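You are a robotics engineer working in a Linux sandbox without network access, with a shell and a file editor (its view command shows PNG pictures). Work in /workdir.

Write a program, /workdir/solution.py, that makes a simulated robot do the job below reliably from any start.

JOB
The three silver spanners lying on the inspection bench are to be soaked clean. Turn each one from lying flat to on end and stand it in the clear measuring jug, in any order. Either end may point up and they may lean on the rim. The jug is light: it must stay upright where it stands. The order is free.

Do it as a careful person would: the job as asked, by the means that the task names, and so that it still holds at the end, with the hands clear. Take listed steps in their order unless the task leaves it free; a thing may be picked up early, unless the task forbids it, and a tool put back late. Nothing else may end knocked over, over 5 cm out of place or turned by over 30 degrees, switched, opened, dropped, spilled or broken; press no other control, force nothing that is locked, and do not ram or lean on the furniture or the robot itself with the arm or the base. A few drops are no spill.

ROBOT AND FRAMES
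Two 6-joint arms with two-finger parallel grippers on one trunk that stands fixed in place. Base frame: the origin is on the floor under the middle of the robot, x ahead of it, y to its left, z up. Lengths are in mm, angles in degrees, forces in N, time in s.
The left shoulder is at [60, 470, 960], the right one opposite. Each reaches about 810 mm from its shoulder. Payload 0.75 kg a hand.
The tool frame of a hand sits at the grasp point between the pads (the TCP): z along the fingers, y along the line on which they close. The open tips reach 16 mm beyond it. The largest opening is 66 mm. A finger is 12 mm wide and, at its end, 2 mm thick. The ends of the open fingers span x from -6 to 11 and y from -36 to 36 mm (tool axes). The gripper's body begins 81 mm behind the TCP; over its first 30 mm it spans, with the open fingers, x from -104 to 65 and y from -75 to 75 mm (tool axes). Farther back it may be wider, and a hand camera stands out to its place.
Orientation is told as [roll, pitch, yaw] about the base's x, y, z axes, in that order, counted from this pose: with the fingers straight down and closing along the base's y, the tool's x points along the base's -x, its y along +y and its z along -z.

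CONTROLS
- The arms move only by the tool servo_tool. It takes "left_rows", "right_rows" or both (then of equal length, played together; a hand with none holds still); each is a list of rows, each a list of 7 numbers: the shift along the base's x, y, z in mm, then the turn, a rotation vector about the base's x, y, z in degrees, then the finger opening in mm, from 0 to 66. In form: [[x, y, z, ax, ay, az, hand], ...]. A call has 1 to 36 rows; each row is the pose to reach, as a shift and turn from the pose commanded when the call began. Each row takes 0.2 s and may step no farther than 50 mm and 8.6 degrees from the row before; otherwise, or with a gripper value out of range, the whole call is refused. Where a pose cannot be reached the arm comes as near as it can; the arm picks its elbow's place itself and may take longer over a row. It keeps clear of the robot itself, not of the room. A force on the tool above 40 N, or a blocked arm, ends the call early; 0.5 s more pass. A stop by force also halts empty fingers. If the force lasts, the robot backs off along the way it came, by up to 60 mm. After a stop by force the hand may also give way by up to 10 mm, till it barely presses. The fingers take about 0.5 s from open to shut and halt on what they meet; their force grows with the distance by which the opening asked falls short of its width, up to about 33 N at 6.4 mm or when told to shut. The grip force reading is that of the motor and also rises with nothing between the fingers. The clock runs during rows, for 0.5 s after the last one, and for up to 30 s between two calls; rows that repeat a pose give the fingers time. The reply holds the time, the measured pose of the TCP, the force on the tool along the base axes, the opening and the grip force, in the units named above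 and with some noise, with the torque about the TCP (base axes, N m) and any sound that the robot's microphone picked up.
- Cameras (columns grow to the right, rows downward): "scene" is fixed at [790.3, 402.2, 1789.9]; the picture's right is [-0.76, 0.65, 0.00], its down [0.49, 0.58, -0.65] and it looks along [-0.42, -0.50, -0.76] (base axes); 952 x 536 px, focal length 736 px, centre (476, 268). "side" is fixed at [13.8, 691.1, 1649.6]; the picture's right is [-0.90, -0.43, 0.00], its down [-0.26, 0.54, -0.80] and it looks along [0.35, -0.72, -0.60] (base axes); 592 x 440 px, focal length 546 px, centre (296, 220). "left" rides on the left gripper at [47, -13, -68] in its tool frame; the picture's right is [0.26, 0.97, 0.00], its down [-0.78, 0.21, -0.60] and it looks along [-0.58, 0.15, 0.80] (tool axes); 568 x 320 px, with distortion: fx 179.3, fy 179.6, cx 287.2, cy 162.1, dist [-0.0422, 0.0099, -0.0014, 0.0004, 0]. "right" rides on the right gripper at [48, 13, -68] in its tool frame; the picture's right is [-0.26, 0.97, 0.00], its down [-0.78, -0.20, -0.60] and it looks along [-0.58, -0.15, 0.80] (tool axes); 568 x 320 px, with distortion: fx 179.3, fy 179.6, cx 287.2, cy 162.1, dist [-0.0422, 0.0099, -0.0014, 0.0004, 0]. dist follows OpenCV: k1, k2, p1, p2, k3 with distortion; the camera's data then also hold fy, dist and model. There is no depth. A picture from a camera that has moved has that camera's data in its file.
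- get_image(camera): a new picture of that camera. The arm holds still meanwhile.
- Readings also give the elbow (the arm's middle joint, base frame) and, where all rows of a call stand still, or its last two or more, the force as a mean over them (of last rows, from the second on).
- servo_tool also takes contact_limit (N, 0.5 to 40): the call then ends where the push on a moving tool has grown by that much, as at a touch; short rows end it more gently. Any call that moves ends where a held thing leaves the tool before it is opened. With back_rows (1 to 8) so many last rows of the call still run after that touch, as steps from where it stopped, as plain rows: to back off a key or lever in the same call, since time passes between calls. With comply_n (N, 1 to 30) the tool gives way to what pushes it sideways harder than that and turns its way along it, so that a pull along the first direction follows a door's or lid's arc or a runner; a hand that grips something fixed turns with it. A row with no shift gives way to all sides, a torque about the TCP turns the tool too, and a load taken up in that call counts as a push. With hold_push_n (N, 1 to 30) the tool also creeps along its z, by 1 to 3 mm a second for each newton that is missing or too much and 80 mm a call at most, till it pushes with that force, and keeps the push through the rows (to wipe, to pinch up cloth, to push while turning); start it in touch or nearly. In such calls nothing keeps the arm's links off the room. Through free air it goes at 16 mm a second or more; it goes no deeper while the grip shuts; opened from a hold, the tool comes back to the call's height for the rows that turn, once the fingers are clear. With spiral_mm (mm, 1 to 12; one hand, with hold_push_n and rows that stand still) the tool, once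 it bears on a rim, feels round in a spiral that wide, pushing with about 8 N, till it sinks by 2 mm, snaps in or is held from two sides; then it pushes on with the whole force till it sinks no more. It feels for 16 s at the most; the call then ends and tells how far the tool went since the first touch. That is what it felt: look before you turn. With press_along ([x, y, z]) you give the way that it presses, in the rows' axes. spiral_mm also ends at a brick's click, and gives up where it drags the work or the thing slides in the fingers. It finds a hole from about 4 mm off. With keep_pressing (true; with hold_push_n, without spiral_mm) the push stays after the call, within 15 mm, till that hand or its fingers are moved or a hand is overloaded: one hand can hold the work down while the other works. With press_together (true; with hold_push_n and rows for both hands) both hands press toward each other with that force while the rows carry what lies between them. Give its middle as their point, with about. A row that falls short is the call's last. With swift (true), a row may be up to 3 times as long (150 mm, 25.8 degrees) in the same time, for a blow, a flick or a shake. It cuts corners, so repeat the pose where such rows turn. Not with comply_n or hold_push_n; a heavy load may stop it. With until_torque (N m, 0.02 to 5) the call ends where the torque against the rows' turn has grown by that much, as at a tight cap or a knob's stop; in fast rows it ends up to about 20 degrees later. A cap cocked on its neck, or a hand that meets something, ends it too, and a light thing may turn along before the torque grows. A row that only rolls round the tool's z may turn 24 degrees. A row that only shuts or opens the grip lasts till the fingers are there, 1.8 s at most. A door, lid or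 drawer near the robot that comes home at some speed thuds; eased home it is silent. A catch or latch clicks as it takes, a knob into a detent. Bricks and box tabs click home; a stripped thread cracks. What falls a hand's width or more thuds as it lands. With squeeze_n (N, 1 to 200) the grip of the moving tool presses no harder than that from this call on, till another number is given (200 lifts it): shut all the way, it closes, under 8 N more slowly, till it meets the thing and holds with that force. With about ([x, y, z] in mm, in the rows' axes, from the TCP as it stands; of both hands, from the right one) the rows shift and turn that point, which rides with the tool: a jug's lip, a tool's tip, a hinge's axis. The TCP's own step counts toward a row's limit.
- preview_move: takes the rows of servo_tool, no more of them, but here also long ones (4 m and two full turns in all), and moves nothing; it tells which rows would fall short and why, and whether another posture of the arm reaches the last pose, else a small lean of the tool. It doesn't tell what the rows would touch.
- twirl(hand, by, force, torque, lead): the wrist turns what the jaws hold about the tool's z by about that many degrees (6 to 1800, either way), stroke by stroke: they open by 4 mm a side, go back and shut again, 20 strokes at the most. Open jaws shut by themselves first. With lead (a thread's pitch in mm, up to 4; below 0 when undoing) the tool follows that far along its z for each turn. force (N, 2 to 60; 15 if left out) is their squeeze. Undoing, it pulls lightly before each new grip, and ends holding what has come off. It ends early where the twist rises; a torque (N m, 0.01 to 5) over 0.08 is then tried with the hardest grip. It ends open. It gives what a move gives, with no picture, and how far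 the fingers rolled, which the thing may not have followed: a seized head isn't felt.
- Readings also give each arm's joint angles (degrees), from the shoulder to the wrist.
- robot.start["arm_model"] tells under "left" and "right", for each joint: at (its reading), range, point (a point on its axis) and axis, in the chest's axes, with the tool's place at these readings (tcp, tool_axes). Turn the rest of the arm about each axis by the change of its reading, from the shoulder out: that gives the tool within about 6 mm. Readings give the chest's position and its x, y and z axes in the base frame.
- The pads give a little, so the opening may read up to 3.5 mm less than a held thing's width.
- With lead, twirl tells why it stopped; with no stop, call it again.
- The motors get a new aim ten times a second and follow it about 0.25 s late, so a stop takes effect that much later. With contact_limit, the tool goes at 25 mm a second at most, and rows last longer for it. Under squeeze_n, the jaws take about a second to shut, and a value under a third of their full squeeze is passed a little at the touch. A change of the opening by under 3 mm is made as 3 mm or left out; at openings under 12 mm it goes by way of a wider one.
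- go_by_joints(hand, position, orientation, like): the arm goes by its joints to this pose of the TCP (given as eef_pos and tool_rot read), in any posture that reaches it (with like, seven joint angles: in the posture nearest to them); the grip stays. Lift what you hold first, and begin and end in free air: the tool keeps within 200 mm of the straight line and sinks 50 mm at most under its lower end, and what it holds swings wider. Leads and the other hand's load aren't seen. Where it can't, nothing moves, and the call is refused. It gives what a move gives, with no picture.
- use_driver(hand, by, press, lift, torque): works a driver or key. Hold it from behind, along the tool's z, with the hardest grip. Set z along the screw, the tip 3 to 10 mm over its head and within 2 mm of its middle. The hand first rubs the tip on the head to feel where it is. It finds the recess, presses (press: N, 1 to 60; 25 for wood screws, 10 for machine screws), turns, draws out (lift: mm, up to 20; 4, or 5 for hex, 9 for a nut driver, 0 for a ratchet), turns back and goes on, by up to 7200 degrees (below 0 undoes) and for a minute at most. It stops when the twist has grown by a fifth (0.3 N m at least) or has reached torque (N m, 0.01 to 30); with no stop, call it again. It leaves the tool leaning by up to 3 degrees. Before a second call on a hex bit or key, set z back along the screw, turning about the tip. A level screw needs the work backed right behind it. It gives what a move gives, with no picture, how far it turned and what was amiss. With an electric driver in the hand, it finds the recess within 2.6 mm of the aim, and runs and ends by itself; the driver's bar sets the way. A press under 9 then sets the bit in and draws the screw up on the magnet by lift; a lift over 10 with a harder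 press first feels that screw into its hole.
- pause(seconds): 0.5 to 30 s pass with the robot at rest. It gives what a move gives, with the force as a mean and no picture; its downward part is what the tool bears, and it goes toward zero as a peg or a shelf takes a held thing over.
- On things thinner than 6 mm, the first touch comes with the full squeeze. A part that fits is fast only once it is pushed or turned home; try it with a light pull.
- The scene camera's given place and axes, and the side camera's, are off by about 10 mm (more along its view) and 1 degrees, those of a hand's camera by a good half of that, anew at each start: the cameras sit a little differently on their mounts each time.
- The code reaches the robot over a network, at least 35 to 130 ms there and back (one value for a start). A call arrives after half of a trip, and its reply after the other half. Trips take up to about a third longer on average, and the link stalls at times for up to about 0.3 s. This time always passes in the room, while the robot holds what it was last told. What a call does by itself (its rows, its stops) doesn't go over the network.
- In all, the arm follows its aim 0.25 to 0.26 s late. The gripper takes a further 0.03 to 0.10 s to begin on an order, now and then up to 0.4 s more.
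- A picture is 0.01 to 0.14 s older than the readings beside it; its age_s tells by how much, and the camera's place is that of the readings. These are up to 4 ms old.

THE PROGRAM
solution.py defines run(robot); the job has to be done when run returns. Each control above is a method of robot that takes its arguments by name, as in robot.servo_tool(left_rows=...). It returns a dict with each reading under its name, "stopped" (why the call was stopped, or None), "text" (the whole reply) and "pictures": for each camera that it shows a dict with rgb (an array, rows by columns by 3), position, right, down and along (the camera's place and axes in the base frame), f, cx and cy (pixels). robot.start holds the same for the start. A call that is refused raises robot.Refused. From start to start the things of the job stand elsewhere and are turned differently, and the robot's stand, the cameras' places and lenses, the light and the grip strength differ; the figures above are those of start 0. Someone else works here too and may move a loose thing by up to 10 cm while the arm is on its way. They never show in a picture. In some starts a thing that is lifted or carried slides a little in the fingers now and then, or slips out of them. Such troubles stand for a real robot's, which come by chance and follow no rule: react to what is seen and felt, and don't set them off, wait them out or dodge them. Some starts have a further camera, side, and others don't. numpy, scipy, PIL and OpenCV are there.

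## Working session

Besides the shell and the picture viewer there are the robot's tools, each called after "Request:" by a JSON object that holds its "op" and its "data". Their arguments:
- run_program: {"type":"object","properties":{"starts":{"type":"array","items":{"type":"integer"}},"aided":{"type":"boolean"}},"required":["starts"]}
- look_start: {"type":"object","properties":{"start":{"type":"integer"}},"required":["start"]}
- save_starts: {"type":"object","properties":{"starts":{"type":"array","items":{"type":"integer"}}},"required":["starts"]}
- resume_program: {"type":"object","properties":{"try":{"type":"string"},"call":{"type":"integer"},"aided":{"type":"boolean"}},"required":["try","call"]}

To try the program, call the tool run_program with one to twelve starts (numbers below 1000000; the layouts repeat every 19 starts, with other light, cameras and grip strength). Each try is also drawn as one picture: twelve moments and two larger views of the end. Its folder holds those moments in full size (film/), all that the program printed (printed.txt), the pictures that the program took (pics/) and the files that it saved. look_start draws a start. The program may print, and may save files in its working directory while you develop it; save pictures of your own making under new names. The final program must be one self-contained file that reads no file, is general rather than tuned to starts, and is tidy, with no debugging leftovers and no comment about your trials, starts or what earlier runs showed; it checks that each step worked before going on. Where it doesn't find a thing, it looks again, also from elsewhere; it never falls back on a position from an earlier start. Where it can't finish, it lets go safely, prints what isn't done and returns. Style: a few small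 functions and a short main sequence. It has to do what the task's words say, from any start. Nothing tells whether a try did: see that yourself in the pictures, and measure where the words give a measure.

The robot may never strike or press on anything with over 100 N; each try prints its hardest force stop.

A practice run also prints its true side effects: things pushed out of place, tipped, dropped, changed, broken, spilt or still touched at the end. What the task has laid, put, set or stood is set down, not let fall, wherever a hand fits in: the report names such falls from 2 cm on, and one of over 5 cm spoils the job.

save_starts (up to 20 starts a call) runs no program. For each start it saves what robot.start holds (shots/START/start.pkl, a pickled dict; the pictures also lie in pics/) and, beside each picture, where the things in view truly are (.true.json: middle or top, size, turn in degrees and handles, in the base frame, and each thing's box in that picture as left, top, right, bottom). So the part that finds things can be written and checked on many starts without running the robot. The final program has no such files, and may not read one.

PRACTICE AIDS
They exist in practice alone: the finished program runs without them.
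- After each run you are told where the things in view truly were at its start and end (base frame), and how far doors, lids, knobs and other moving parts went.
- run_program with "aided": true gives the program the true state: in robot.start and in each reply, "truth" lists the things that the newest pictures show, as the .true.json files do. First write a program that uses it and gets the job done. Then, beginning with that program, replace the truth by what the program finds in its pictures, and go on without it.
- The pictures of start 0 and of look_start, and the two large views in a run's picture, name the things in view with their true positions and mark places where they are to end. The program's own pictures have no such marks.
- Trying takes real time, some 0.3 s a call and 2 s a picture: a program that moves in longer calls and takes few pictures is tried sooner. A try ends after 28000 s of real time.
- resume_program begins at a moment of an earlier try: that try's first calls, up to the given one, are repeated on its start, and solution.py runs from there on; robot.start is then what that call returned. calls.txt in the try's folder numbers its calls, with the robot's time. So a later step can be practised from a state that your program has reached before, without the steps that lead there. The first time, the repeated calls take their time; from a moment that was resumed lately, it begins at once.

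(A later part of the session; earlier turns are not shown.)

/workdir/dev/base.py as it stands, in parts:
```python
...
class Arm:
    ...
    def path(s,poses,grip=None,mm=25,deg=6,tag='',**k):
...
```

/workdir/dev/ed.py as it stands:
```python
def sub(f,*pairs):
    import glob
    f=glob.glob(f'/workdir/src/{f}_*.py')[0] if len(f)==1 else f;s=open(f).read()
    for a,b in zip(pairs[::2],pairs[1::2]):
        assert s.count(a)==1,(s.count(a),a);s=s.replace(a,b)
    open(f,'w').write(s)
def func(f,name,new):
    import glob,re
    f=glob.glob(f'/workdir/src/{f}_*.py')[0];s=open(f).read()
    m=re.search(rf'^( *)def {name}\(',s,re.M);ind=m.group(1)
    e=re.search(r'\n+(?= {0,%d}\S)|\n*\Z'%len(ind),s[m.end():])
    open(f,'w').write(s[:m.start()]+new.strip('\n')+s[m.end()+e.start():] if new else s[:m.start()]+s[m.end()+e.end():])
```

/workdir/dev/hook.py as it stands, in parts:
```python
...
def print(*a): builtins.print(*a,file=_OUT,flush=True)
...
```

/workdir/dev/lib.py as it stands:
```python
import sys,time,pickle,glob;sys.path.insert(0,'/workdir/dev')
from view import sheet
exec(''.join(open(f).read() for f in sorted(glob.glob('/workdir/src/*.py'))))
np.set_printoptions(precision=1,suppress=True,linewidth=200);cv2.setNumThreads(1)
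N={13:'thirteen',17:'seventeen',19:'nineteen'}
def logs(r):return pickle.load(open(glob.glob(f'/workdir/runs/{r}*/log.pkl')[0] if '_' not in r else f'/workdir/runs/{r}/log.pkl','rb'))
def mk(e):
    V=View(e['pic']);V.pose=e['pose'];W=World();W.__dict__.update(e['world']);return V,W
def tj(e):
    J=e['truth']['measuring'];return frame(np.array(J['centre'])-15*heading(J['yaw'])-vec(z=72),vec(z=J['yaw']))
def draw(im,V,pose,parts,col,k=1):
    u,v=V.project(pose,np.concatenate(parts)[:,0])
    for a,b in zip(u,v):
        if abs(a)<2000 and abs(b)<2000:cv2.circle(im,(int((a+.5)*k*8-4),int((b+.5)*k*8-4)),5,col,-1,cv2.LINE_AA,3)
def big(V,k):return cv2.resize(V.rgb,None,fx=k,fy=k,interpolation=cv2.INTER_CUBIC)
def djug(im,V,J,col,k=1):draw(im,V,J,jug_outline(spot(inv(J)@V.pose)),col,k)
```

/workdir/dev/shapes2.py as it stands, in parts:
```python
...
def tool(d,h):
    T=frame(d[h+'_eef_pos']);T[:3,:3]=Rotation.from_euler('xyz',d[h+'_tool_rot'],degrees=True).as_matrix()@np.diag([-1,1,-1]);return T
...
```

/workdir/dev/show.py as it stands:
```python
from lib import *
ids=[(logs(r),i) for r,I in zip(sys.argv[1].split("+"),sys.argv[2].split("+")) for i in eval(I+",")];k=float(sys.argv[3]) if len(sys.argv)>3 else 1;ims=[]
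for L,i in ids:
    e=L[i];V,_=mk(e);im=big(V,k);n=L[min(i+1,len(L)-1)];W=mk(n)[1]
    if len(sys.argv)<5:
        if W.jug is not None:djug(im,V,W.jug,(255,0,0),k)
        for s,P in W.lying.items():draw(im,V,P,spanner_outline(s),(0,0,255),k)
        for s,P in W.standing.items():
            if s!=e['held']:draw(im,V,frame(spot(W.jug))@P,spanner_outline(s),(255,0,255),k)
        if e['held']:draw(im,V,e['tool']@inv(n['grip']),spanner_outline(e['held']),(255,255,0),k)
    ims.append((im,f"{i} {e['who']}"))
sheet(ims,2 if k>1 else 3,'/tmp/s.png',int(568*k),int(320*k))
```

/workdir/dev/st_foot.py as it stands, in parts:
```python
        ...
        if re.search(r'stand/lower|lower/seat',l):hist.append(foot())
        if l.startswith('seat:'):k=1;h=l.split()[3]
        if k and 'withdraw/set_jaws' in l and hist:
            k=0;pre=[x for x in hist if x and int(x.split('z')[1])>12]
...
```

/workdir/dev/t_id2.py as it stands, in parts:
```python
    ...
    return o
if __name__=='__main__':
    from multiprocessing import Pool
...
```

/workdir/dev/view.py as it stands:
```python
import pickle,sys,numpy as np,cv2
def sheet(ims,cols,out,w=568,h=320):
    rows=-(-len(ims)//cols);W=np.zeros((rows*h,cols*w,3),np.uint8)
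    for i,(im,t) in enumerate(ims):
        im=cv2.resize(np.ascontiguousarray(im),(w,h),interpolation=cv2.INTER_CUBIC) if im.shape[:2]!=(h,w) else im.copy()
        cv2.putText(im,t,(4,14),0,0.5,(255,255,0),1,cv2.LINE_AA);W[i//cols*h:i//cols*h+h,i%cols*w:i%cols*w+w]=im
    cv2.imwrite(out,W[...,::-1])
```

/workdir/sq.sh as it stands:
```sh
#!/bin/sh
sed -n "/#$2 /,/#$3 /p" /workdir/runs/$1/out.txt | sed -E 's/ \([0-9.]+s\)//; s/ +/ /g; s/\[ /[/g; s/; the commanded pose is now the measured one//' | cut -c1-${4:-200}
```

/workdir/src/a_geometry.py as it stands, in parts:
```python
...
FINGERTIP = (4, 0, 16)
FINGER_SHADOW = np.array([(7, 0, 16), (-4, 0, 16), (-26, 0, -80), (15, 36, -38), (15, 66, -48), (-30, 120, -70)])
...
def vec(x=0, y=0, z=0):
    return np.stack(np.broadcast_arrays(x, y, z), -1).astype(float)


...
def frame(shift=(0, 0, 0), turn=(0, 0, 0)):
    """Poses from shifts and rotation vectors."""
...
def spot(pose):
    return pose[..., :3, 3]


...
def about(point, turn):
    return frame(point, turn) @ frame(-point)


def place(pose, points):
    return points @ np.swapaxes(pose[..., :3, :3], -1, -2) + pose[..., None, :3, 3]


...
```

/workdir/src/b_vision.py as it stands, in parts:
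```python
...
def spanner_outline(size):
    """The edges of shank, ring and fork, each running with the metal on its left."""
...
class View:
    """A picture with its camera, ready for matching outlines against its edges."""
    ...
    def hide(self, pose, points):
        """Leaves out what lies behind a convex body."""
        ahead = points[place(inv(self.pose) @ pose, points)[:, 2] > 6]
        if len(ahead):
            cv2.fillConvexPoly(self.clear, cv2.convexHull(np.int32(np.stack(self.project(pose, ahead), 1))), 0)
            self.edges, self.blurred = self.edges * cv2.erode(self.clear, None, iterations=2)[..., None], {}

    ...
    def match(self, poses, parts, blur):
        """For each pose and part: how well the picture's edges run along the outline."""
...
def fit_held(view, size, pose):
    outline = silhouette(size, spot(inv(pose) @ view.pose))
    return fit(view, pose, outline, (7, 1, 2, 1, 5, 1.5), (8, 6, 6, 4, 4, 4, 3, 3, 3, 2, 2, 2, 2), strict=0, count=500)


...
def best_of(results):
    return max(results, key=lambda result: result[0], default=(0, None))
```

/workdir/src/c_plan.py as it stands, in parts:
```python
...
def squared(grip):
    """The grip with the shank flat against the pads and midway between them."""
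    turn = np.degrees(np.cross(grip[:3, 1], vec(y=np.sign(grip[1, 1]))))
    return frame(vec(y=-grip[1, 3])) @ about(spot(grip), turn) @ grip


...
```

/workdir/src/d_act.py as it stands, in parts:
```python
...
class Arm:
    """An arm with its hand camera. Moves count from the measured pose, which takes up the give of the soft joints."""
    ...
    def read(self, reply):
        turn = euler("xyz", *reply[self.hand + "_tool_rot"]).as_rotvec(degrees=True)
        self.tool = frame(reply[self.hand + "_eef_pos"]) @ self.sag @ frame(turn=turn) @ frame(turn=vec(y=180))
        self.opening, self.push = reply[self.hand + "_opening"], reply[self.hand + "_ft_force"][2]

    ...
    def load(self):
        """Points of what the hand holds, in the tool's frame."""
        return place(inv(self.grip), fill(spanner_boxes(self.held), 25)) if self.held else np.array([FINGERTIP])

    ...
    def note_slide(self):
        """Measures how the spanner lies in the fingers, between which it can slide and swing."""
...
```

```bash
cd /workdir; grep -E '^(plan_pick|note_grip|plan_stand|note_jug|straddle|seat|fit_st)|pinch|mount|left the' runs/032_start317/out.txt | sed -E 's/ \([0-9.]+s\)//; s/ +/ /g; s/\[ /[/g; s/ entry.*//; s/stopped in.*one/SLIP/; s/ inside.*//' | cut -c1-150 | head -64
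```

```text
look: view 0 left q[524. -37. 34. 0. 116. -36.] mount 0.50 [45. -14.3 -67.4]
look: view 1 right q[466. 0. 31. -0. 109. -0.] mount 0.51 [44.7 7.5 -70.1]
plan_pick: left 13 tip[-46. 0. -6.] lean28 az180 side0 
look: view 2 left q[519. -50. 42. -1. 108. 61.] mount 0.49 [44.8 -14.7 -67.6]
note_jug: True [-3.2 -7.4 0. ] score 0.34 z -3 sag [1.8 1.3]
plan_pick: left 13 tip[-46. 0. -6.] lean28 az180 side0 
look: view 3 left q[315. -40. 63. -21. 50. 65.] mount 0.28 [44. -16.2 -69.3]
look: view 4 left q[287. -38. 71. -40. 37. 86.] mount 0.33 [43. -14.9 -66.4]
straddle: [0.4 1.8]
 #16 41s grasp/pinch l n12 d[0 0 0 0 0 0 0] p[269 207 876] F[0 1 4] o12.1 
note_grip: v5 0.23 tip[-53.2 -0.2 -2.7] lean35 az-179 side-1 true [-1.5 5.6 4.5]
look: view 5 left q[275. -35. 50. -48. 41. 92.] mount 0.33 [43. -14.9 -66.4]
note_grip: v6 0.28 tip[-54.5 0.3 1.4] lean35 az180 side0 true [-0.6 -1. -1.2]
note_jug: True [-4.3 -3.4 0. ] score 0.34 z -1 sag [1.7 2.2]
plan_stand: 0.1 foot[-12. 8.] lean18 az23 tool23 q[519. -43. 66. 20. 50. 146.]
note_grip: v7 0.25 tip[-56.7 0.8 6. ] lean20 az-179 side-0 true [-3.5 3.8 17.2]
plan_stand: 0.3 foot[-9. 7.] lean18 az23 tool34 q[495. -49. 70. 51. 44. 112.]
note_grip: v8 0.23 tip[-54.5 0.6 1.7] lean34 az-180 side1 true [-0.1 5.3 0. ]
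seat: True high 7 true 4.0 jugz -1
note_jug: True [-5.8 -11.1 0. ] score 0.31 z 1 sag [2.5 2.8]
fit_standing: 0.13 38->47
plan_pick: left 17 tip[-46. 0. -6.] lean28 az180 side0 
note_jug: True [-8. -5.9 0. ] score 0.33 z -3 sag [2. 2.]
plan_pick: left 17 tip[-46. 0. -6.] lean28 az180 side0 
straddle: [4.3 1.4]
 #55 118s grasp/pinch l n12 d[0 0 0 0 0 0 0] p[327 205 876] F[2 0 5] o15.8 
note_grip: v13 0.25 tip[-53.2 -0.2 -2.9] lean30 az-180 side0 true [-2.8 6.7 3.7]
note_grip: v14 0.30 tip[-56.7 0.5 2.1] lean37 az180 side0 true [-1.1 0.4 -3.4]
note_jug: True [-5.9 -6.9 0. ] score 0.34 z -3 sag [3.6 1.8]
plan_stand: 2.4 foot[-18. -15.] lean18 az-2 tool24 q[534. -48. 65. 22. 57. 151.]
note_grip: v15 0.26 tip[-56.2 0.2 2. ] lean38 az-179 side-0 true [0.3 2.7 0.1]
plan_stand: 2.4 foot[-18. -16.] lean18 az-5 tool26 q[536. -49. 65. 24. 58. 149.]
note_grip: v16 0.29 tip[-56.5 0.5 1.4] lean38 az-179 side-0 true [-0.3 2.2 -1.7]
seat: True high 0 true 1.0 jugz -3
note_jug: True [-6.5 -3.9 0. ] score 0.34 z 2 sag [2.7 2.5]
fit_standing: 0.23 23->2
plan_pick: left 19 tip[-46. 0. -6.] lean20 az180 side0 
note_jug: True [-10.4 -1.3 0. ] score 0.25 z -1 sag [3. 1.3]
plan_pick: left 19 tip[-46. 0. -6.] lean20 az180 side0 
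straddle: [2.1 0.5]
 #91 194s grasp/pinch l n12 d[0 0 0 0 0 0 0] p[386 202 876] F[-6 3 7] o18.0 [ninet [388 149 865] y-89 t1 z-2]
note_grip: v21 0.28 tip[-52.6 0.7 -4.7] lean23 az179 side-0 true [-2.2 6.4 2.8]
 #96 205s look_from/travel l n36 d[-45 -41 175 29 -86 -132 0] p[316 172 1087] F[0 -2 1] o0.0 SLIP [ninet [357 160 865] y-58 t179 z-2]
plan_pick: left 19 tip[-38. 0. -6.] lean20 az180 side0 
note_jug: True [-5.5 -4.8 0. ] score 0.25 z -0 sag [2.1 2.1]
plan_pick: left 19 tip[-46. 0. -6.] lean20 az180 side0 
straddle: [-3.7 1.3]
 #109 238s grasp/pinch l n12 d[0 0 0 0 0 0 0] p[323 200 877] F[-5 0 7] o18.0 [ninet [353 157 865] y-56 t179 z-2]
note_grip: v25 0.30 tip[-53.3 -0.4 4.8] lean22 az-180 side-0 true [-3. -4.2 -0.7]
note_grip: v26 0.31 tip[-53.3 0. 4.8] lean26 az-179 side0 true [-3.7 -0.4 -2.1]
note_jug: True [-8.6 -2.1 0. ] score 0.33 z -3 sag [3.5 2. ]
plan_stand: 12.6 foot[-28. -0.] lean22 az-5 tool-17 q[505. -36. 66. -22. 42. -152.]
note_grip: v27 0.22 tip[-63.3 0.7 1.8] lean13 az180 side-0 true [-14.7 5.3 7.8]
plan_stand: 12.3 foot[-29. 1.] lean23 az-6 tool-12 q[469. -36. 67. -34. 24. -141.]
note_grip: v28 0.29 tip[-56. -0.3 -2.2] lean15 az179 side-0 true [-4.2 -6.1 6.5]
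seat: True high 23 true 36.0 jugz -3
note_grip: v29 0.29 tip[-59.5 -0.3 -2.8] lean14 az180 side-0 true [-6.4 -8.1 2.5]
note_grip: v30 0.33 tip[-59.3 -0. 3.9] lean13 az-180 side0 true [0.2 1.9 2.8]
note_jug: True [-6.9 -6.3 0. ] score 0.26 z -3 sag [2.7 2.3]
plan_stand: 20.9 foot[-20. -19.] lean22 az14 tool23 q[483. -50. 68. 50. 35. 119.]
note_grip: v31 0.28 tip[-61.8 -0.9 -4.3] lean14 az-179 side-0 true [-0.8 -9.8 -2.6]
plan_stand: 20.9 foot[-17. -20.] lean21 az11 tool23 q[488. -51. 68. 50. 36. 120.]
note_grip: v32 0.29 tip[-59.6 0. 3.5] lean10 az180 side-0 true [0.9 8. 1.6]
seat: True high 22 true 28.0 jugz -3
```

```bash
cd /workdir; ./sq.sh 032_start317 152 158 | grep -v -E 'pic |fit_lying|set_jaws' | cut -c1-190; cd dev; python3 show.py 032_start311+032_start317 25,26+7,9,26,28,30,32,34 0.9
```

```text
 #152 327s withdraw/reach l n3 d[-7 9 14 -1 -1 -1 0] p[456 106 1208] F[9 -14 3] o17.7 [ninet [473 109 1144] y141 t91 z176]
note_grip: v33 0.24 tip[-67.9 -0.6 -0. ] lean13 az-180 side-0 true [-3.5 -9.1 -0. ]
look: view 33 left q[471. -54. 51. 67. 37. 109.]
 #154 336s look_from/travel l n36 d[-174 125 44 125 -78 -50 0] p[280 235 1267] F[5 -6 7] o17.7 [ninet [334 222 1300] y-5 t125 z356]
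 #155 342s look_from/travel l n26 d[52 -46 -152 -76 108 60 0] p[326 196 1114] F[-8 4 -8] o17.7 [ninet [327 192 1050] y137 t101 z82]
 #156 343s travel/reach l n2 d[8 -11 -14 4 1 1 0] p[333 186 1101] F[-6 8 -6] o17.7 [ninet [333 187 1036] y131 t105 z69]
note_grip: v34 0.31 tip[-64.8 0.3 -0.1] lean21 az-179 side0 true [-4.3 4.1 -1.2]
look: view 34 left q[350. -37. 43. -33. 34. -142.]
note_jug: True [-5.7 -3.6 0. ] score 0.23 z -3 sag [2.8 1.9]
plan_stand: 24.5 foot[-23. 16.] lean25 az-16 tool-13 q[505. -36. 65. -19. 41. -152.] entry[475. -30. 47. -42. 35. -135.] centre [508.7 101.5 962. ]
 #158 350s line_up/travel l n17 d[134 -44 109 -10 -10 3 0] p[416 122 1236] F[0 0 -1] o0.0 stopped in row 14 (left hand): the held thing left the tool [ninet [547 -430 5] y15 t179 z-862]
```

View /tmp/s.png

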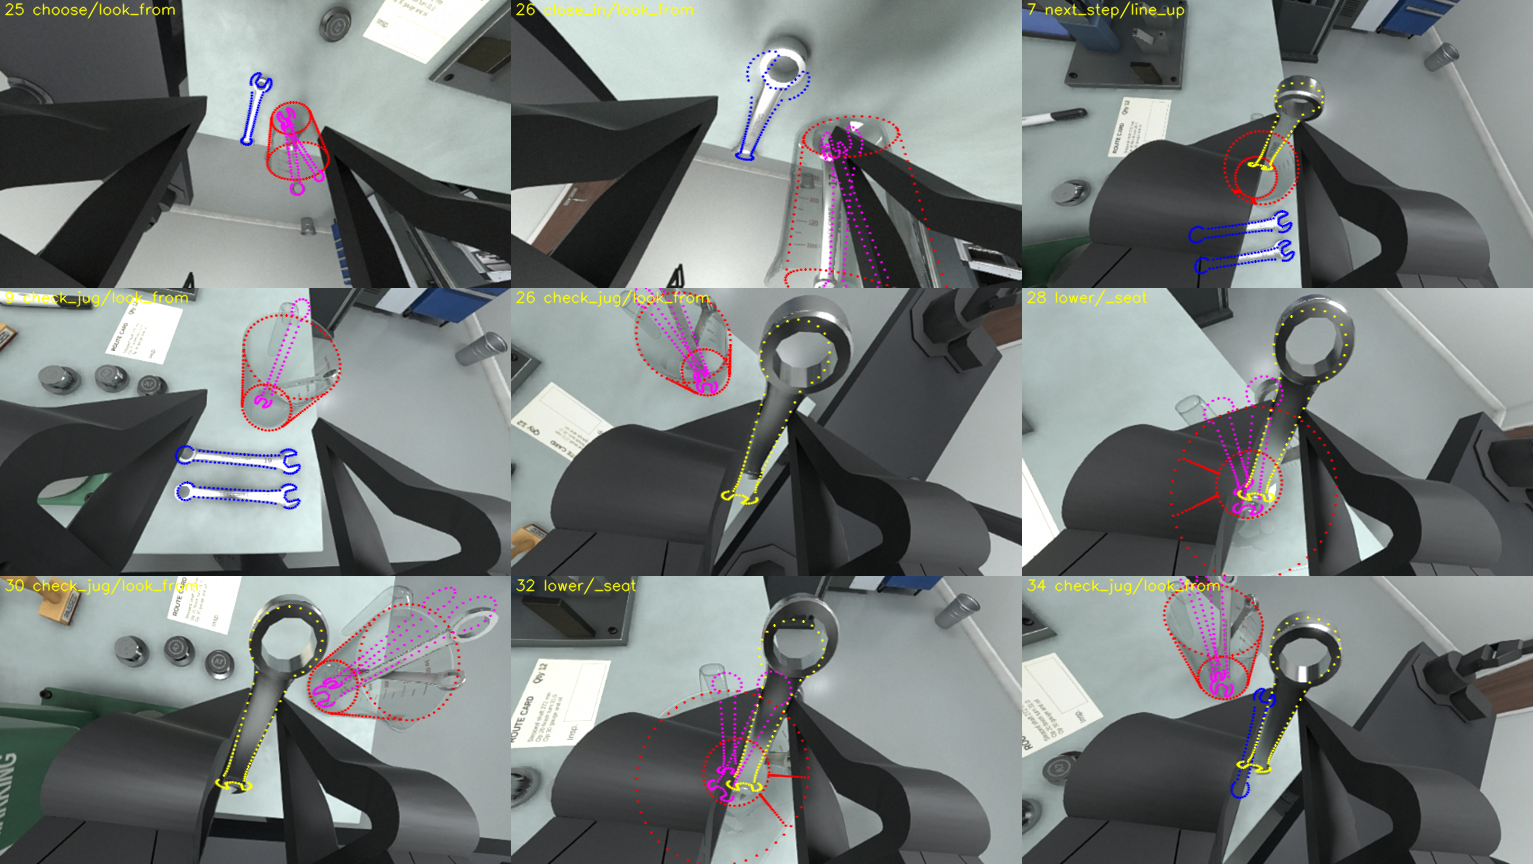

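```bash
cd /workdir; python3 - <<'E'
import re,glob,numpy as np
n=0
for f in sorted(glob.glob('runs/02[456]*/out.txt')+glob.glob('runs/03*/out.txt')):
    prev=None;T=open(f).read().split('\n')
    for i,l in enumerate(T):
        m=re.match(r'note_grip: v(\d+) (\S+) tip\[([^]]*)\] lean(-?\d+).*true \[([^]]*)\]',l)
        if m:
            t=np.array(m[5].split(),float)
            if T[i+2].startswith('plan_stand'):
                n+=1
                if abs(t[2])>9 or abs(t[0])>9:print(f.split('/')[1],'v'+m[1],m[2],m[3],m[4],t,'prev',prev)
            prev=(m[2],m[4],t)
print(n)
E
sed -i "s/if l.startswith('seat:'):k=1;h=l.split()\[3\]/if l.startswith('seat:'):k=1/; s/if k and 'withdraw\/set_jaws' in l and hist/if k and ('withdraw\/set_jaws' in l or l.startswith('Trying')) and hist/" dev/st_foot.py; python3 dev/st_foot.py 032_start31{0,2,3,5,6} | cut -d'|' -f1,3,4
```

```text
025_start1 v26 0.19 -50.1  -0.5  -1.  23 [-12.4   7.    7.8] prev ('0.34', '22', array([-8.4,  9.4,  1.6]))
025_start12 v33 0.17 19.1 -1.1  1.  39 [11.7  1.3  2.7] prev ('0.28', '39', array([4.2, 2.9, 0.6]))
025_start18 v23 0.27 -29.4  -1.2  12.7 72 [11.6 -0.2 13.5] prev ('0.27', '72', array([14.8,  2.5, 14.8]))
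025_start5 v7 0.14 19.6 -1.   0.  41 [26.9 -5.3 -4.5] prev ('0.15', '61', array([14.4,  3.5, -2.5]))
025_start5 v16 0.15 33.  -0.1  4.1 41 [  1.3 -14.9 -11.7] prev ('0.15', '45', array([  4.8,  -4.7, -10.5]))
025_start5 v25 0.13 -65.6   3.   -9.7 44 [-25.4  15.9  -1.8] prev ('0.15', '42', array([-24.4,   5.6,  -3.6]))
025_start7 v21 0.24 -57.9  -2.2 -17.8 55 [-32.1   2.4 -32.9] prev ('0.22', '52', array([-24.2,   3. , -30.9]))
025_start7 v26 0.24 -44.1   1.1 -11.  58 [-18.4   2.9 -24.4] prev ('0.25', '56', array([-20.9,   3.5, -25.4]))
025_start7 v29 0.26 -43.4  -1.8  -5.1 61 [-14.2   3.1 -15.8] prev ('0.25', '59', array([ -5.2,   3.7, -23.4]))
026_start5 v7 0.19 22.8 -1.6  1.5 41 [16.1 -5.4  3.9] prev ('0.19', '39', array([3.1, 4. , 6.3]))
026_start5 v15 0.14 23.7  0.  -7.3 41 [-11.1 -14.9  -8.8] prev ('0.16', '42', array([-6.4, -5.3, -6.8]))
026_start7 v7 0.26 -18.3   1.4 -11.5 31 [246.1 -31.4 229. ] prev ('0.27', '29', array([219.3, 137.1,  47.5]))
026_start7 v30 0.14 16.5  0.2 -0.2 37 [12.   4.3 -4.3] prev ('0.17', '38', array([ 9. , -1.1, -6.1]))
031_start304 v15 0.20 24.6 -0.8 -0.8 26 [10.2  8.1  2.2] prev ('0.28', '26', array([7.9, 6.6, 1.1]))
031_start305 v26 0.23 -56.9  -0.1  -4.7 22 [-9.1  6.7  3.1] prev ('0.31', '22', array([-6.6,  9.8,  4. ]))
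031_start306 v7 0.27 34.8 -1.   0.7 37 [ 9.1 -4.6  1.4] prev ('0.25', '36', array([2.2, 1.8, 1.6]))
032_start311 v10 0.16 -53.7  -0.7  -9.2 9 [  0.2  -7.6 -21.5] prev ('0.23', '8', array([ -4. ,   2.6, -25.8]))
032_start311 v14 0.17 -60.4   1.2  12.5 -5 [ 2.2  7.  20.5] prev ('0.22', '9', array([-0.5, -1.9, 22.5]))
032_start312 v28 0.14 35.2 -0.5 -1.5 28 [11.  -2.  -3.5] prev ('0.26', '37', array([11.7, -3.4, -3. ]))
032_start312 v32 0.17 29.5 -1.3  1.4 22 [9.5 3.3 5.4] prev ('0.25', '33', array([9.6, 5.2, 5.3]))
032_start312 v36 0.18 29.5 -0.8 -0.7 35 [9.1 2.5 1.5] prev ('0.26', '34', array([10.1, -3.9, -1.7]))
032_start317 v7 0.25 -56.7   0.8   6.  20 [-3.5  3.8 17.2] prev ('0.28', '35', array([-0.6, -1. , -1.2]))
032_start317 v27 0.22 -63.3   0.7   1.8 13 [-14.7   5.3   7.8] prev ('0.31', '26', array([-3.7, -0.4, -2.1]))
108
032_310 r13F plan( -7,  2) l19 | ( -4,  3) l17 z4   | ( -7,  3) l23 z4  
032_310 r17F plan(-30, -1) l19 | (-35, -0) l19 z3   | (-42, -2) l32 z2  
032_310 l19R plan(-34, -5) l17 | (-33,-18) l17 z1   | (-36,-17) l30 z-2 
032_312 r13F plan( -3, -3) l17 | (-10, -9) l17 z3   | (-11, -9) l24 z3  
032_312 r17F plan(-30, -3) l20 | (-33, -3) l17 z2   | (-40,  0) l31 z1  
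032_312 r19F plan(-28, 18) l20 | (-38, 20) l21 z21  | (-38, 20) l21 z21 
032_312 r19F plan(-37, 14) l21 | (-37, 17) l19 z23  | (-37, 17) l19 z23 
032_312 r19F plan(-29,-21) l19 | (-36,-24) l18 z24  | (-31,-28) l26 z2  
032_313 r13F plan( -7,  3) l19 | (-11,  4) l20 z4   | (-10,  3) l23 z3  
032_313 r17F plan(-19,-19) l20 | (-16,-16) l19 z2   | (-34,-13) l30 z1  
032_313 r19R plan(-30, 12) l24 | (-38, 14) l27 z4   | (-39, 15) l31 z2  
032_315 r13F plan( -4, -2) l18 | (-13, -8) l19 z3   | (-16, -9) l25 z3  
032_315 l17R plan(-26, -7) l17 | (-25,-22) l18 z2   | (-38,-23) l35 z2  
032_315 l19R plan(-31, -3) l18 | (-38,-22) l24 z19  | (-38,-22) l24 z19 
032_315 l19R plan(-20,-18) l20 | (-27,-28) l25 z3   | (-32,-27) l30 z-2 
032_316 r13F plan( -6,-10) l17 | (-20,-13) l19 z3   | (-40,-17) l34 z3  
032_316 r17F plan(-20, 20) l18 | (-31, 17) l19 z3   | (-39, 17) l32 z3  
032_316 r19F plan(-38,  6) l20 | (-39, -5) l16 z21  | (-39, -5) l16 z21 
032_316 r19F plan(-26,-26) l19 | (-27,-28) l15 z16  | (-20,-31) l22 z4  
```

```bash
cd /workdir; grep -E '^(note_grip|straddle)|pinch|mount' runs/032_start311/out.txt | sed -E 's/ \([0-9.]+s\)//; s/ +/ /g; s/\[ /[/g; s/stopped in.*one/STOP/' | cut -c1-130 | sed -n '1p;10,22p'; cd dev; python3 show.py 032_start311 8,9,10,11,13,14 0.9
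```

```text
look: view 0 left q[519. -36. 33. 0. 116. -36.] mount 0.42 [40.4 -14.9 -63.8]
 #32 71s grasp/pinch l n12 d[0 0 0 0 0 0 0] p[269 200 876] F[1 0 11] o11.8 [thirt [275 149 864] y-88 t2 z-2]
note_grip: v8 0.20 tip[-53.4 -0.8 -7.9] lean13 az179 side-0 true [-6.6 7.4 -15.9]
note_grip: v9 0.23 tip[-53.8 -0.6 -9.6] lean8 az180 side-0 true [-4. 2.6 -25.8]
note_grip: v10 0.16 tip[-53.7 -0.7 -9.2] lean9 az180 side-0 true [0.2 -7.6 -21.5]
note_grip: v11 0.22 tip[-53. -0.4 -8. ] lean12 az179 side-0 true [0. -5.6 -16.8]
note_grip: v12 0.18 tip[-50.2 -0. -3.5] lean28 az179 side1 true [1.1 -5.7 -15.6]
note_grip: v13 0.22 tip[-53.2 0.5 9.1] lean9 az-179 side0 true [-0.5 -1.9 22.5]
note_grip: v14 0.17 tip[-60.4 1.2 12.5] lean-5 az179 side-1 true [2.2 7. 20.5]
note_grip: v15 0.20 tip[-50.6 0.4 2.9] lean26 az-179 side0 true [1.8 6.7 -2.3]
straddle: [-2.4 0.6]
 #84 173s grasp/pinch l n12 d[0 0 0 0 0 0 0] p[324 205 876] F[2 0 7] o16.0 
note_grip: v20 0.23 tip[-55. -0.2 -2.9] lean28 az-180 side0 true [-3.5 7.9 3.2]
note_grip: v21 0.28 tip[-54.7 -0.3 -2.9] lean28 az-180 side-1 true [-6.4 2.2 1.4]
```

View /tmp/s.png

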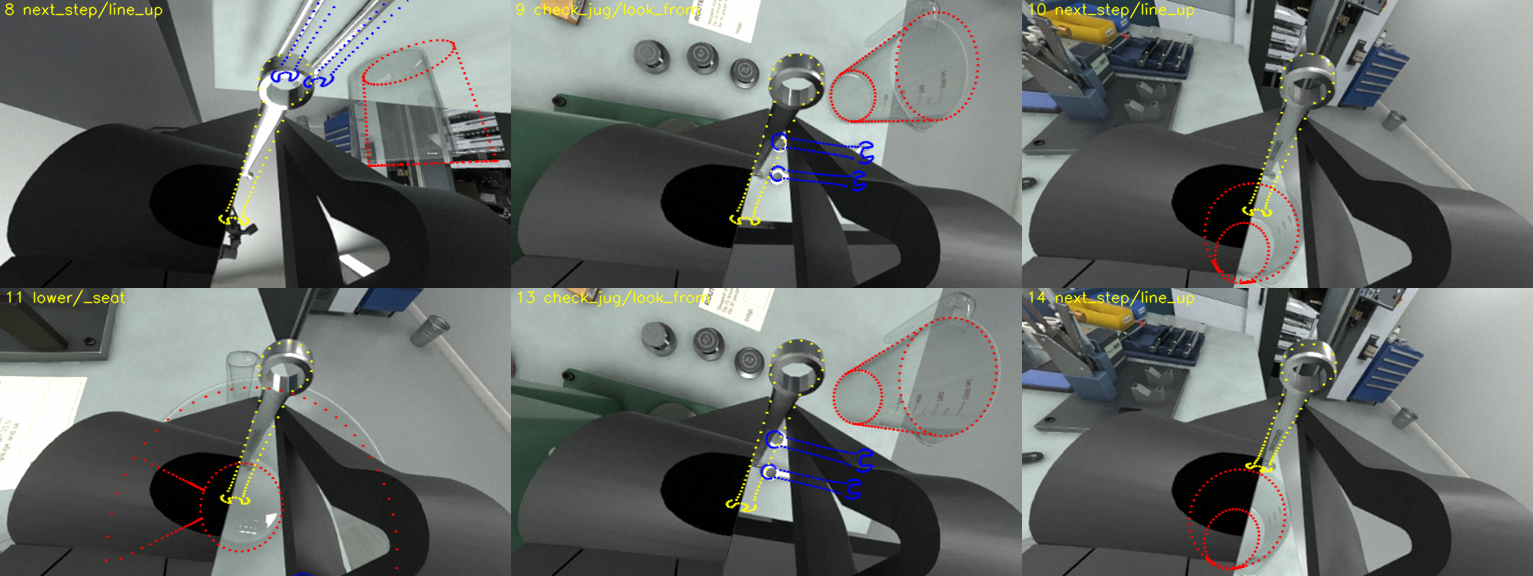

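```bash
cd /workdir/dev; cat > t_held.py <<'E'
from lib import *
import os
def holds():
    H=[]
    for f in sorted(glob.glob('/workdir/runs/02[456]*/log.pkl')+glob.glob('/workdir/runs/03*/log.pkl')):
        L=pickle.load(open(f,'rb'))
        for i,e in enumerate(L[:-3]):
            if 'straddle' in e['who'] and L[i+1]['held'] and e['truth']:
                s=L[i+1]['held'];P=e['world']['lying'][s];G=squared(inv(P)@e['tool']);tip=place(G,np.array([FINGERTIP]))[0]
                G=frame(vec(z=-6*np.sign(P[2,2])-tip[2]))@G;seq=[]
                for j in range(i+1,len(L)):
                    if not L[j]['held']:break
                    if '_seat' not in L[j]['who']:seq.append((j,{k:L[j][k] for k in ('pic','pose','tool','open','hand')},L[j]['truth'][N[s]]['centre']))
                if norm(seq[0][2]-spot(seq[0][1]['tool']))<90:H.append((f.split('/')[-2].replace('start',''),s,G,seq))
    return H
if not os.path.exists('/tmp/holds.pkl'):pickle.dump(holds(),open('/tmp/holds.pkl','wb'))
H=pickle.load(open('/tmp/holds.pkl','rb'))
if len(sys.argv)>2:exec(open(sys.argv[2]).read())
def one(k):
    name,s,G,seq=H[k];a=Arm.__new__(Arm);a.held,a.grip,a.first_grip=s,G,G;o=[]
    for j,e,t in seq:
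        a.view=V=View(e['pic']);V.pose=e['pose'];a.tool=e['tool'];V.pivot=spot(a.tool@frame(vec(z=10)));a.opening=e['open'];a.mount=inv(a.tool)@V.pose
        g=a.grip;r=a.note_slide();err=spot(a.grip@inv(a.tool)@frame(t))*(np.sign(a.grip[0,0]),1,-np.sign(a.grip[2,2]))
        o.append((name,j,e['hand'][0]+str(s)+'RF'[int(G[0,0]>0)],r[0] if r else 0,a.grip is not g,err,place(a.grip,np.array([FINGERTIP]))[0]*(np.sign(a.grip[0,0]),1,-np.sign(a.grip[2,2])),np.degrees(np.arcsin(a.grip[2,0]*np.sign(a.grip[2,2])))))
    return o
if __name__=='__main__':
    from multiprocessing import Pool
    R=Pool(2).map(one,range(len(H)),1);pickle.dump(R,open(f'/tmp/held_{sys.argv[1]}.pkl','wb'))
    A=[x for o in R for x in o[1:]];E=np.array([x[5] for x in A])[:,[0,2]];d=norm(E-np.median(E,0),axis=1)
    print(sys.argv[1],len(A),'med',np.median(E,0),'rms',np.sqrt(np.mean(d**2)).round(2),'>10,14,20:',[(d>t).sum() for t in (10,14,20)],'accepted',np.mean([x[4] for x in A]).round(2))
    print(' '.join(f"{x[0]}v{x[1]}{x[2]}:{x[3]:.2f}({x[5][0]:.0f},{x[5][2]:.0f})" for x,dd in zip(A,d) if dd>16))
E
cat > /tmp/vB.py <<'E'
_ns=Arm.note_slide
def ns(self):
    self.view.hide(self.tool,(FINGER_SHADOW+vec(y=self.opening/2))*(1,np.sign(self.mount[1,3]),1));return _ns(self)
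Arm.note_slide=ns
E
export OMP_NUM_THREADS=1 OPENBLAS_NUM_THREADS=1; time python3 t_held.py A | sed 's/np.int64//g';  python3 t_held.py B /tmp/vB.py| sed 's/np.int64//g'
```

```text
A 201 med [2.9 1.4] rms 11.6 >10,14,20: [(34), (29), (19)] accepted 0.91
025_18v15l17R:0.23(-13,22) 025_18v16l17R:0.28(-7,22) 025_18v17l17R:0.32(-11,22) 025_18v18l17R:0.31(-11,20) 025_18v19l17R:0.26(-13,18) 025_18v20l17R:0.27(-10,20) 025_18v21l17R:0.26(-9,19) 025_18v22l17R:0.27(-15,15) 025_18v23l17R:0.27(-11,13) 025_5v16r17F:0.15(-12,-11) 025_7v20l17R:0.22(24,-31) 025_7v21l17R:0.24(30,-33) 025_7v22l17R:0.24(28,-33) 025_7v23l17R:0.26(30,-31) 025_7v24l17R:0.27(31,-31) 025_7v25l17R:0.25(21,-25) 025_7v26l17R:0.26(23,-23) 025_7v27l17R:0.27(20,-23) 025_7v28l17R:0.24(22,-34) 025_7v29l17R:0.22(26,-36) 026_5v14r17F:0.17(-14,-7) 026_5v15r17F:0.13(-18,-9) 031_5v22r17R:0.17(-12,-6) 032_317v7l13R:0.25(4,-17)
B 201 med [3.2 1.3] rms 12.58 >10,14,20: [(35), (22), (19)] accepted 0.84
025_18v21l17R:0.25(-14,-14) 025_18v22l17R:0.26(-16,-16) 025_18v23l17R:0.24(-16,-17) 025_5v15r17F:0.23(-16,2) 025_5v16r17F:0.22(-20,1) 025_7v7l13R:0.30(-18,37) 025_7v8l13R:0.27(1,36) 025_7v20l17R:0.16(27,-34) 025_7v21l17R:0.17(29,-33) 025_7v22l17R:0.17(29,-32) 025_7v23l17R:0.17(26,-33) 025_7v24l17R:0.17(27,-33) 025_7v25l17R:0.18(27,-33) 025_7v26l17R:0.16(29,-32) 025_7v27l17R:0.16(29,-32) 025_7v28l17R:0.18(24,-35) 025_7v29l17R:0.16(27,-33) 026_5v14r17F:0.21(-21,1) 026_5v15r17F:0.18(-28,3) 031_306v15r17F:0.15(-16,-6)
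real	1m21.580s
user	2m15.720s
sys	0m5.143s
```

```bash
cd /workdir/dev; sed -i 's/for j,e,t in seq:/for j,e,t in seq[:4]:/' t_held.py; cat > /tmp/vC.py <<'E'
import os
HID,PEN,TH,REC=eval(os.environ['P'])
def ns(self):
    if HID:self.view.hide(self.tool,(FINGER_SHADOW+vec(y=self.opening/2))*(1,np.sign(self.mount[1,3]),1))
    spanner=inv(self.grip)
    if REC:spanner=spanner@frame(vec(z=spot(self.grip@frame(FINGERTIP))[2]-2*np.sign(self.grip[2,2])))
    swings = about(vec(2, 0, 10), vec(y=[-8, 0, 8, 18, 28]))
    guesses = [*(self.tool @ swings @ spanner), self.tool @ spanner @ frame(turn=vec(180))]
    fits=[fit_held(self.view, self.held, guess) for guess in guesses]
    score, pose = best_of((s-PEN*norm(np.cross(p[:3, 0], guesses[1][:3, 0])),p) for s,p in fits)
    if score > TH:
        self.grip = squared(inv(pose) @ self.tool)
    return score, pose
Arm.note_slide=ns
E
export OMP_NUM_THREADS=1 OPENBLAS_NUM_THREADS=1; for P in 0,0.0,0.17,0 0,0.1,0.16,1 1,0.05,0.13,1 1,0.12,0.12,1; do P=$P python3 t_held.py C$P /tmp/vC.py| sed 's/np.int64//g'; done
```

```text
C0,0.0,0.17,0 168 med [2.9 1.4] rms 9.13 >10,14,20: [(21), (16), (8)] accepted 0.89
025_18v15l17R:0.23(-13,22) 025_18v16l17R:0.28(-7,22) 025_18v17l17R:0.32(-11,22) 025_5v16r17F:0.15(-12,-11) 025_7v20l17R:0.22(24,-31) 025_7v21l17R:0.24(30,-33) 025_7v22l17R:0.24(28,-33) 026_5v7r13F:0.15(21,-4) 026_5v14r17F:0.21(24,-11) 026_5v15r17F:0.19(14,-16) 031_5v22r17R:0.17(-12,-6) 032_317v7l13R:0.25(4,-17)
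C0,0.1,0.16,1 168 med [2.8 1.4] rms 8.8 >10,14,20: [(20), (14), (5)] accepted 0.89
025_18v15l17R:0.30(-19,-11) 025_18v16l17R:0.34(-15,-11) 025_5v16r17F:0.14(-12,-11) 025_7v8l13R:0.16(6,-15) 025_7v20l17R:0.09(27,-34) 025_7v21l17R:0.12(29,-33) 025_7v22l17R:0.10(29,-32) 026_5v15r17F:0.15(-16,5) 031_5v22r17R:0.15(-12,-6) 031_5v23r17R:0.15(-12,-5) 032_317v7l13R:0.23(3,-17)
C1,0.05,0.13,1 168 med [2.8 1.6] rms 10.38 >10,14,20: [(25), (15), (10)] accepted 0.97
025_18v15l17R:0.26(-15,-11) 025_18v16l17R:0.27(-14,-10) 025_5v16r17F:0.22(-20,-1) 025_7v7l13R:0.26(-35,38) 025_7v8l13R:0.20(-14,32) 025_7v20l17R:0.10(27,-34) 025_7v21l17R:0.11(29,-33) 025_7v22l17R:0.11(29,-32) 026_5v14r17F:0.22(-22,4) 026_5v15r17F:0.18(-28,4) 031_306v15r17F:0.15(-13,-5)
C1,0.12,0.12,1 168 med [2.6 1.6] rms 10.39 >10,14,20: [(26), (15), (10)] accepted 0.98
025_18v15l17R:0.25(-15,-11) 025_18v16l17R:0.27(-14,-10) 025_5v16r17F:0.21(-20,-1) 025_7v7l13R:0.26(-35,38) 025_7v8l13R:0.20(-14,32) 025_7v20l17R:0.06(27,-34) 025_7v21l17R:0.09(29,-33) 025_7v22l17R:0.09(29,-32) 026_5v14r17F:0.21(-22,4) 026_5v15r17F:0.17(-28,4) 031_306v15r17F:0.15(-13,-5)
```

```bash
cd /workdir/dev; cat > v_held.py <<'E'
import sys;W=sys.argv[1].split(',');sys.argv=[sys.argv[0],'x']+sys.argv[2:]
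from t_held import *
ims=[]
for w in W:
    n,v=w.split('v')
    for name,s,G,seq in H:
        if name==n and int(v) in [x[0] for x in seq]:
            a=Arm.__new__(Arm);a.held,a.grip,a.first_grip=s,G,G
            for j,e,t in seq:
                a.view=V=View(e['pic']);V.pose=e['pose'];a.tool=e['tool'];V.pivot=spot(a.tool@frame(vec(z=10)));a.opening=e['open'];a.mount=inv(a.tool)@V.pose
                r=a.note_slide()
                if j==int(v):break
            im=np.uint8(255*(big(V,2)/255)**0.6);draw(im,V,a.tool@inv(a.grip),spanner_outline(s),(255,255,0),2)
            cv2.drawContours(im,cv2.findContours(cv2.resize(V.clear,None,fx=2,fy=2),cv2.RETR_LIST,2)[0],-1,(255,0,0))
            ims.append(im[20:520,420:720])
cv2.imwrite('/tmp/s.png',np.hstack(ims)[...,::-1])
E
P=1,0.12,0.12,1 python3 v_held.py 025_7v6,025_7v7,025_7v20,026_5v14,031_306v15 /tmp/vC.py
```

```text
(no output)
```

View /tmp/s.png

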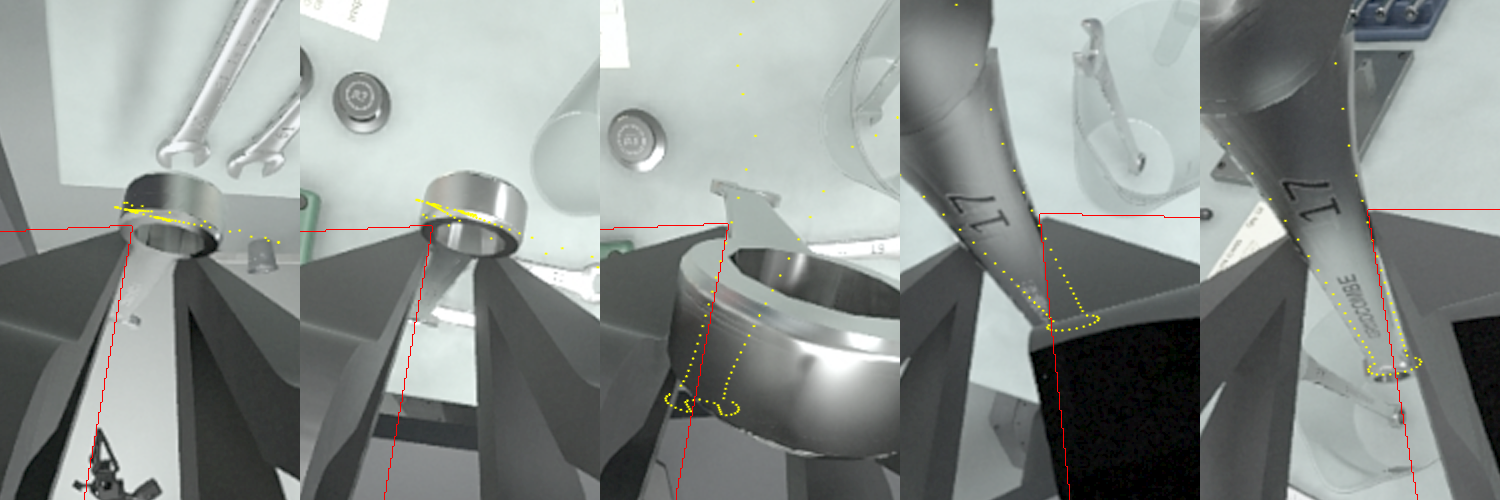

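```bash
cd /workdir/dev; python3 - <<'E'
from ed import *
sub('t_held.py',"if len(sys.argv)>2:exec","""H=[h for h in H if h[0]!='025_7' and (h[0],h[1])!=('025_18',17)]
rng=np.random.default_rng(1);H+=[(n,s,frame(vec(rng.normal()*3,0,rng.normal()))@G@about(vec(2,0,10),vec(y=rng.normal()*3)),q) for n,s,G,q in H]
if len(sys.argv)>2:exec""")
sub('/tmp/vC.py','self.opening/2))','self.opening/2+HID))')
E
export OMP_NUM_THREADS=1 OPENBLAS_NUM_THREADS=1; for P in 0,0.1,0.16,1 1.2,0.1,0.14,1 2,0.1,0.15,1 0,0.25,0.15,1; do P=$P python3 t_held.py C$P /tmp/vC.py| sed 's/np.int64//g'; done
```

```text
C0,0.1,0.16,1 316 med [2.9 1.6] rms 6.37 >10,14,20: [(26), (15), (4)] accepted 0.9
025_5v16r17F:0.14(-12,-11) 026_5v15r17F:0.15(-16,5) 031_5v22r17R:0.15(-12,-6) 031_5v23r17R:0.15(-12,-5) 032_317v7l13R:0.23(3,-17) 025_5v15r17F:0.14(-16,-11) 025_5v16r17F:0.15(-20,-12) 026_5v14r17F:0.16(-14,-5) 026_5v15r17F:0.15(-19,-6) 031_5v22r17R:0.15(-16,-6) 032_317v7l13R:0.23(3,-17)
C1.2,0.1,0.14,1 316 med [2.9 1.5] rms 6.73 >10,14,20: [(31), (9), (7)] accepted 0.96
025_5v15r17F:0.23(-16,1) 025_5v16r17F:0.10(-20,1) 026_5v14r17F:0.20(-22,6) 026_5v15r17F:0.11(-27,5) 025_5v15r17F:0.11(-16,-11) 025_5v16r17F:0.10(-20,-12) 026_5v14r17F:0.16(-19,18) 026_5v15r17F:0.12(-24,19)
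C2,0.1,0.15,1 316 med [3.  1.5] rms 7.36 >10,14,20: [(29), (14), (8)] accepted 0.91
025_5v16r17F:0.12(-12,-11) 026_5v14r17F:0.13(-14,-7) 026_5v15r17F:0.11(-18,-9) 032_317v6l13R:0.12(-12,34) 032_317v7l13R:0.09(-12,35) 025_5v15r17F:0.13(-16,-11) 025_5v16r17F:0.12(-20,-12) 026_5v14r17F:0.14(-14,-5) 026_5v15r17F:0.12(-19,-6) 032_317v6l13R:0.12(-11,34) 032_317v7l13R:0.11(-11,35)
C0,0.25,0.15,1 316 med [3.  1.5] rms 6.48 >10,14,20: [(24), (14), (5)] accepted 0.91
025_5v16r17F:0.13(-12,-11) 026_5v14r17F:0.14(-14,-7) 026_5v15r17F:0.12(-18,-9) 031_5v22r17R:0.13(-12,-6) 032_317v7l13R:0.19(3,-17) 025_5v15r17F:0.11(-16,-11) 025_5v16r17F:0.13(-20,-12) 026_5v14r17F:0.14(-14,-5) 026_5v15r17F:0.13(-19,-6) 031_5v22r17R:0.12(-16,-6) 032_317v7l13R:0.19(3,-17)
```

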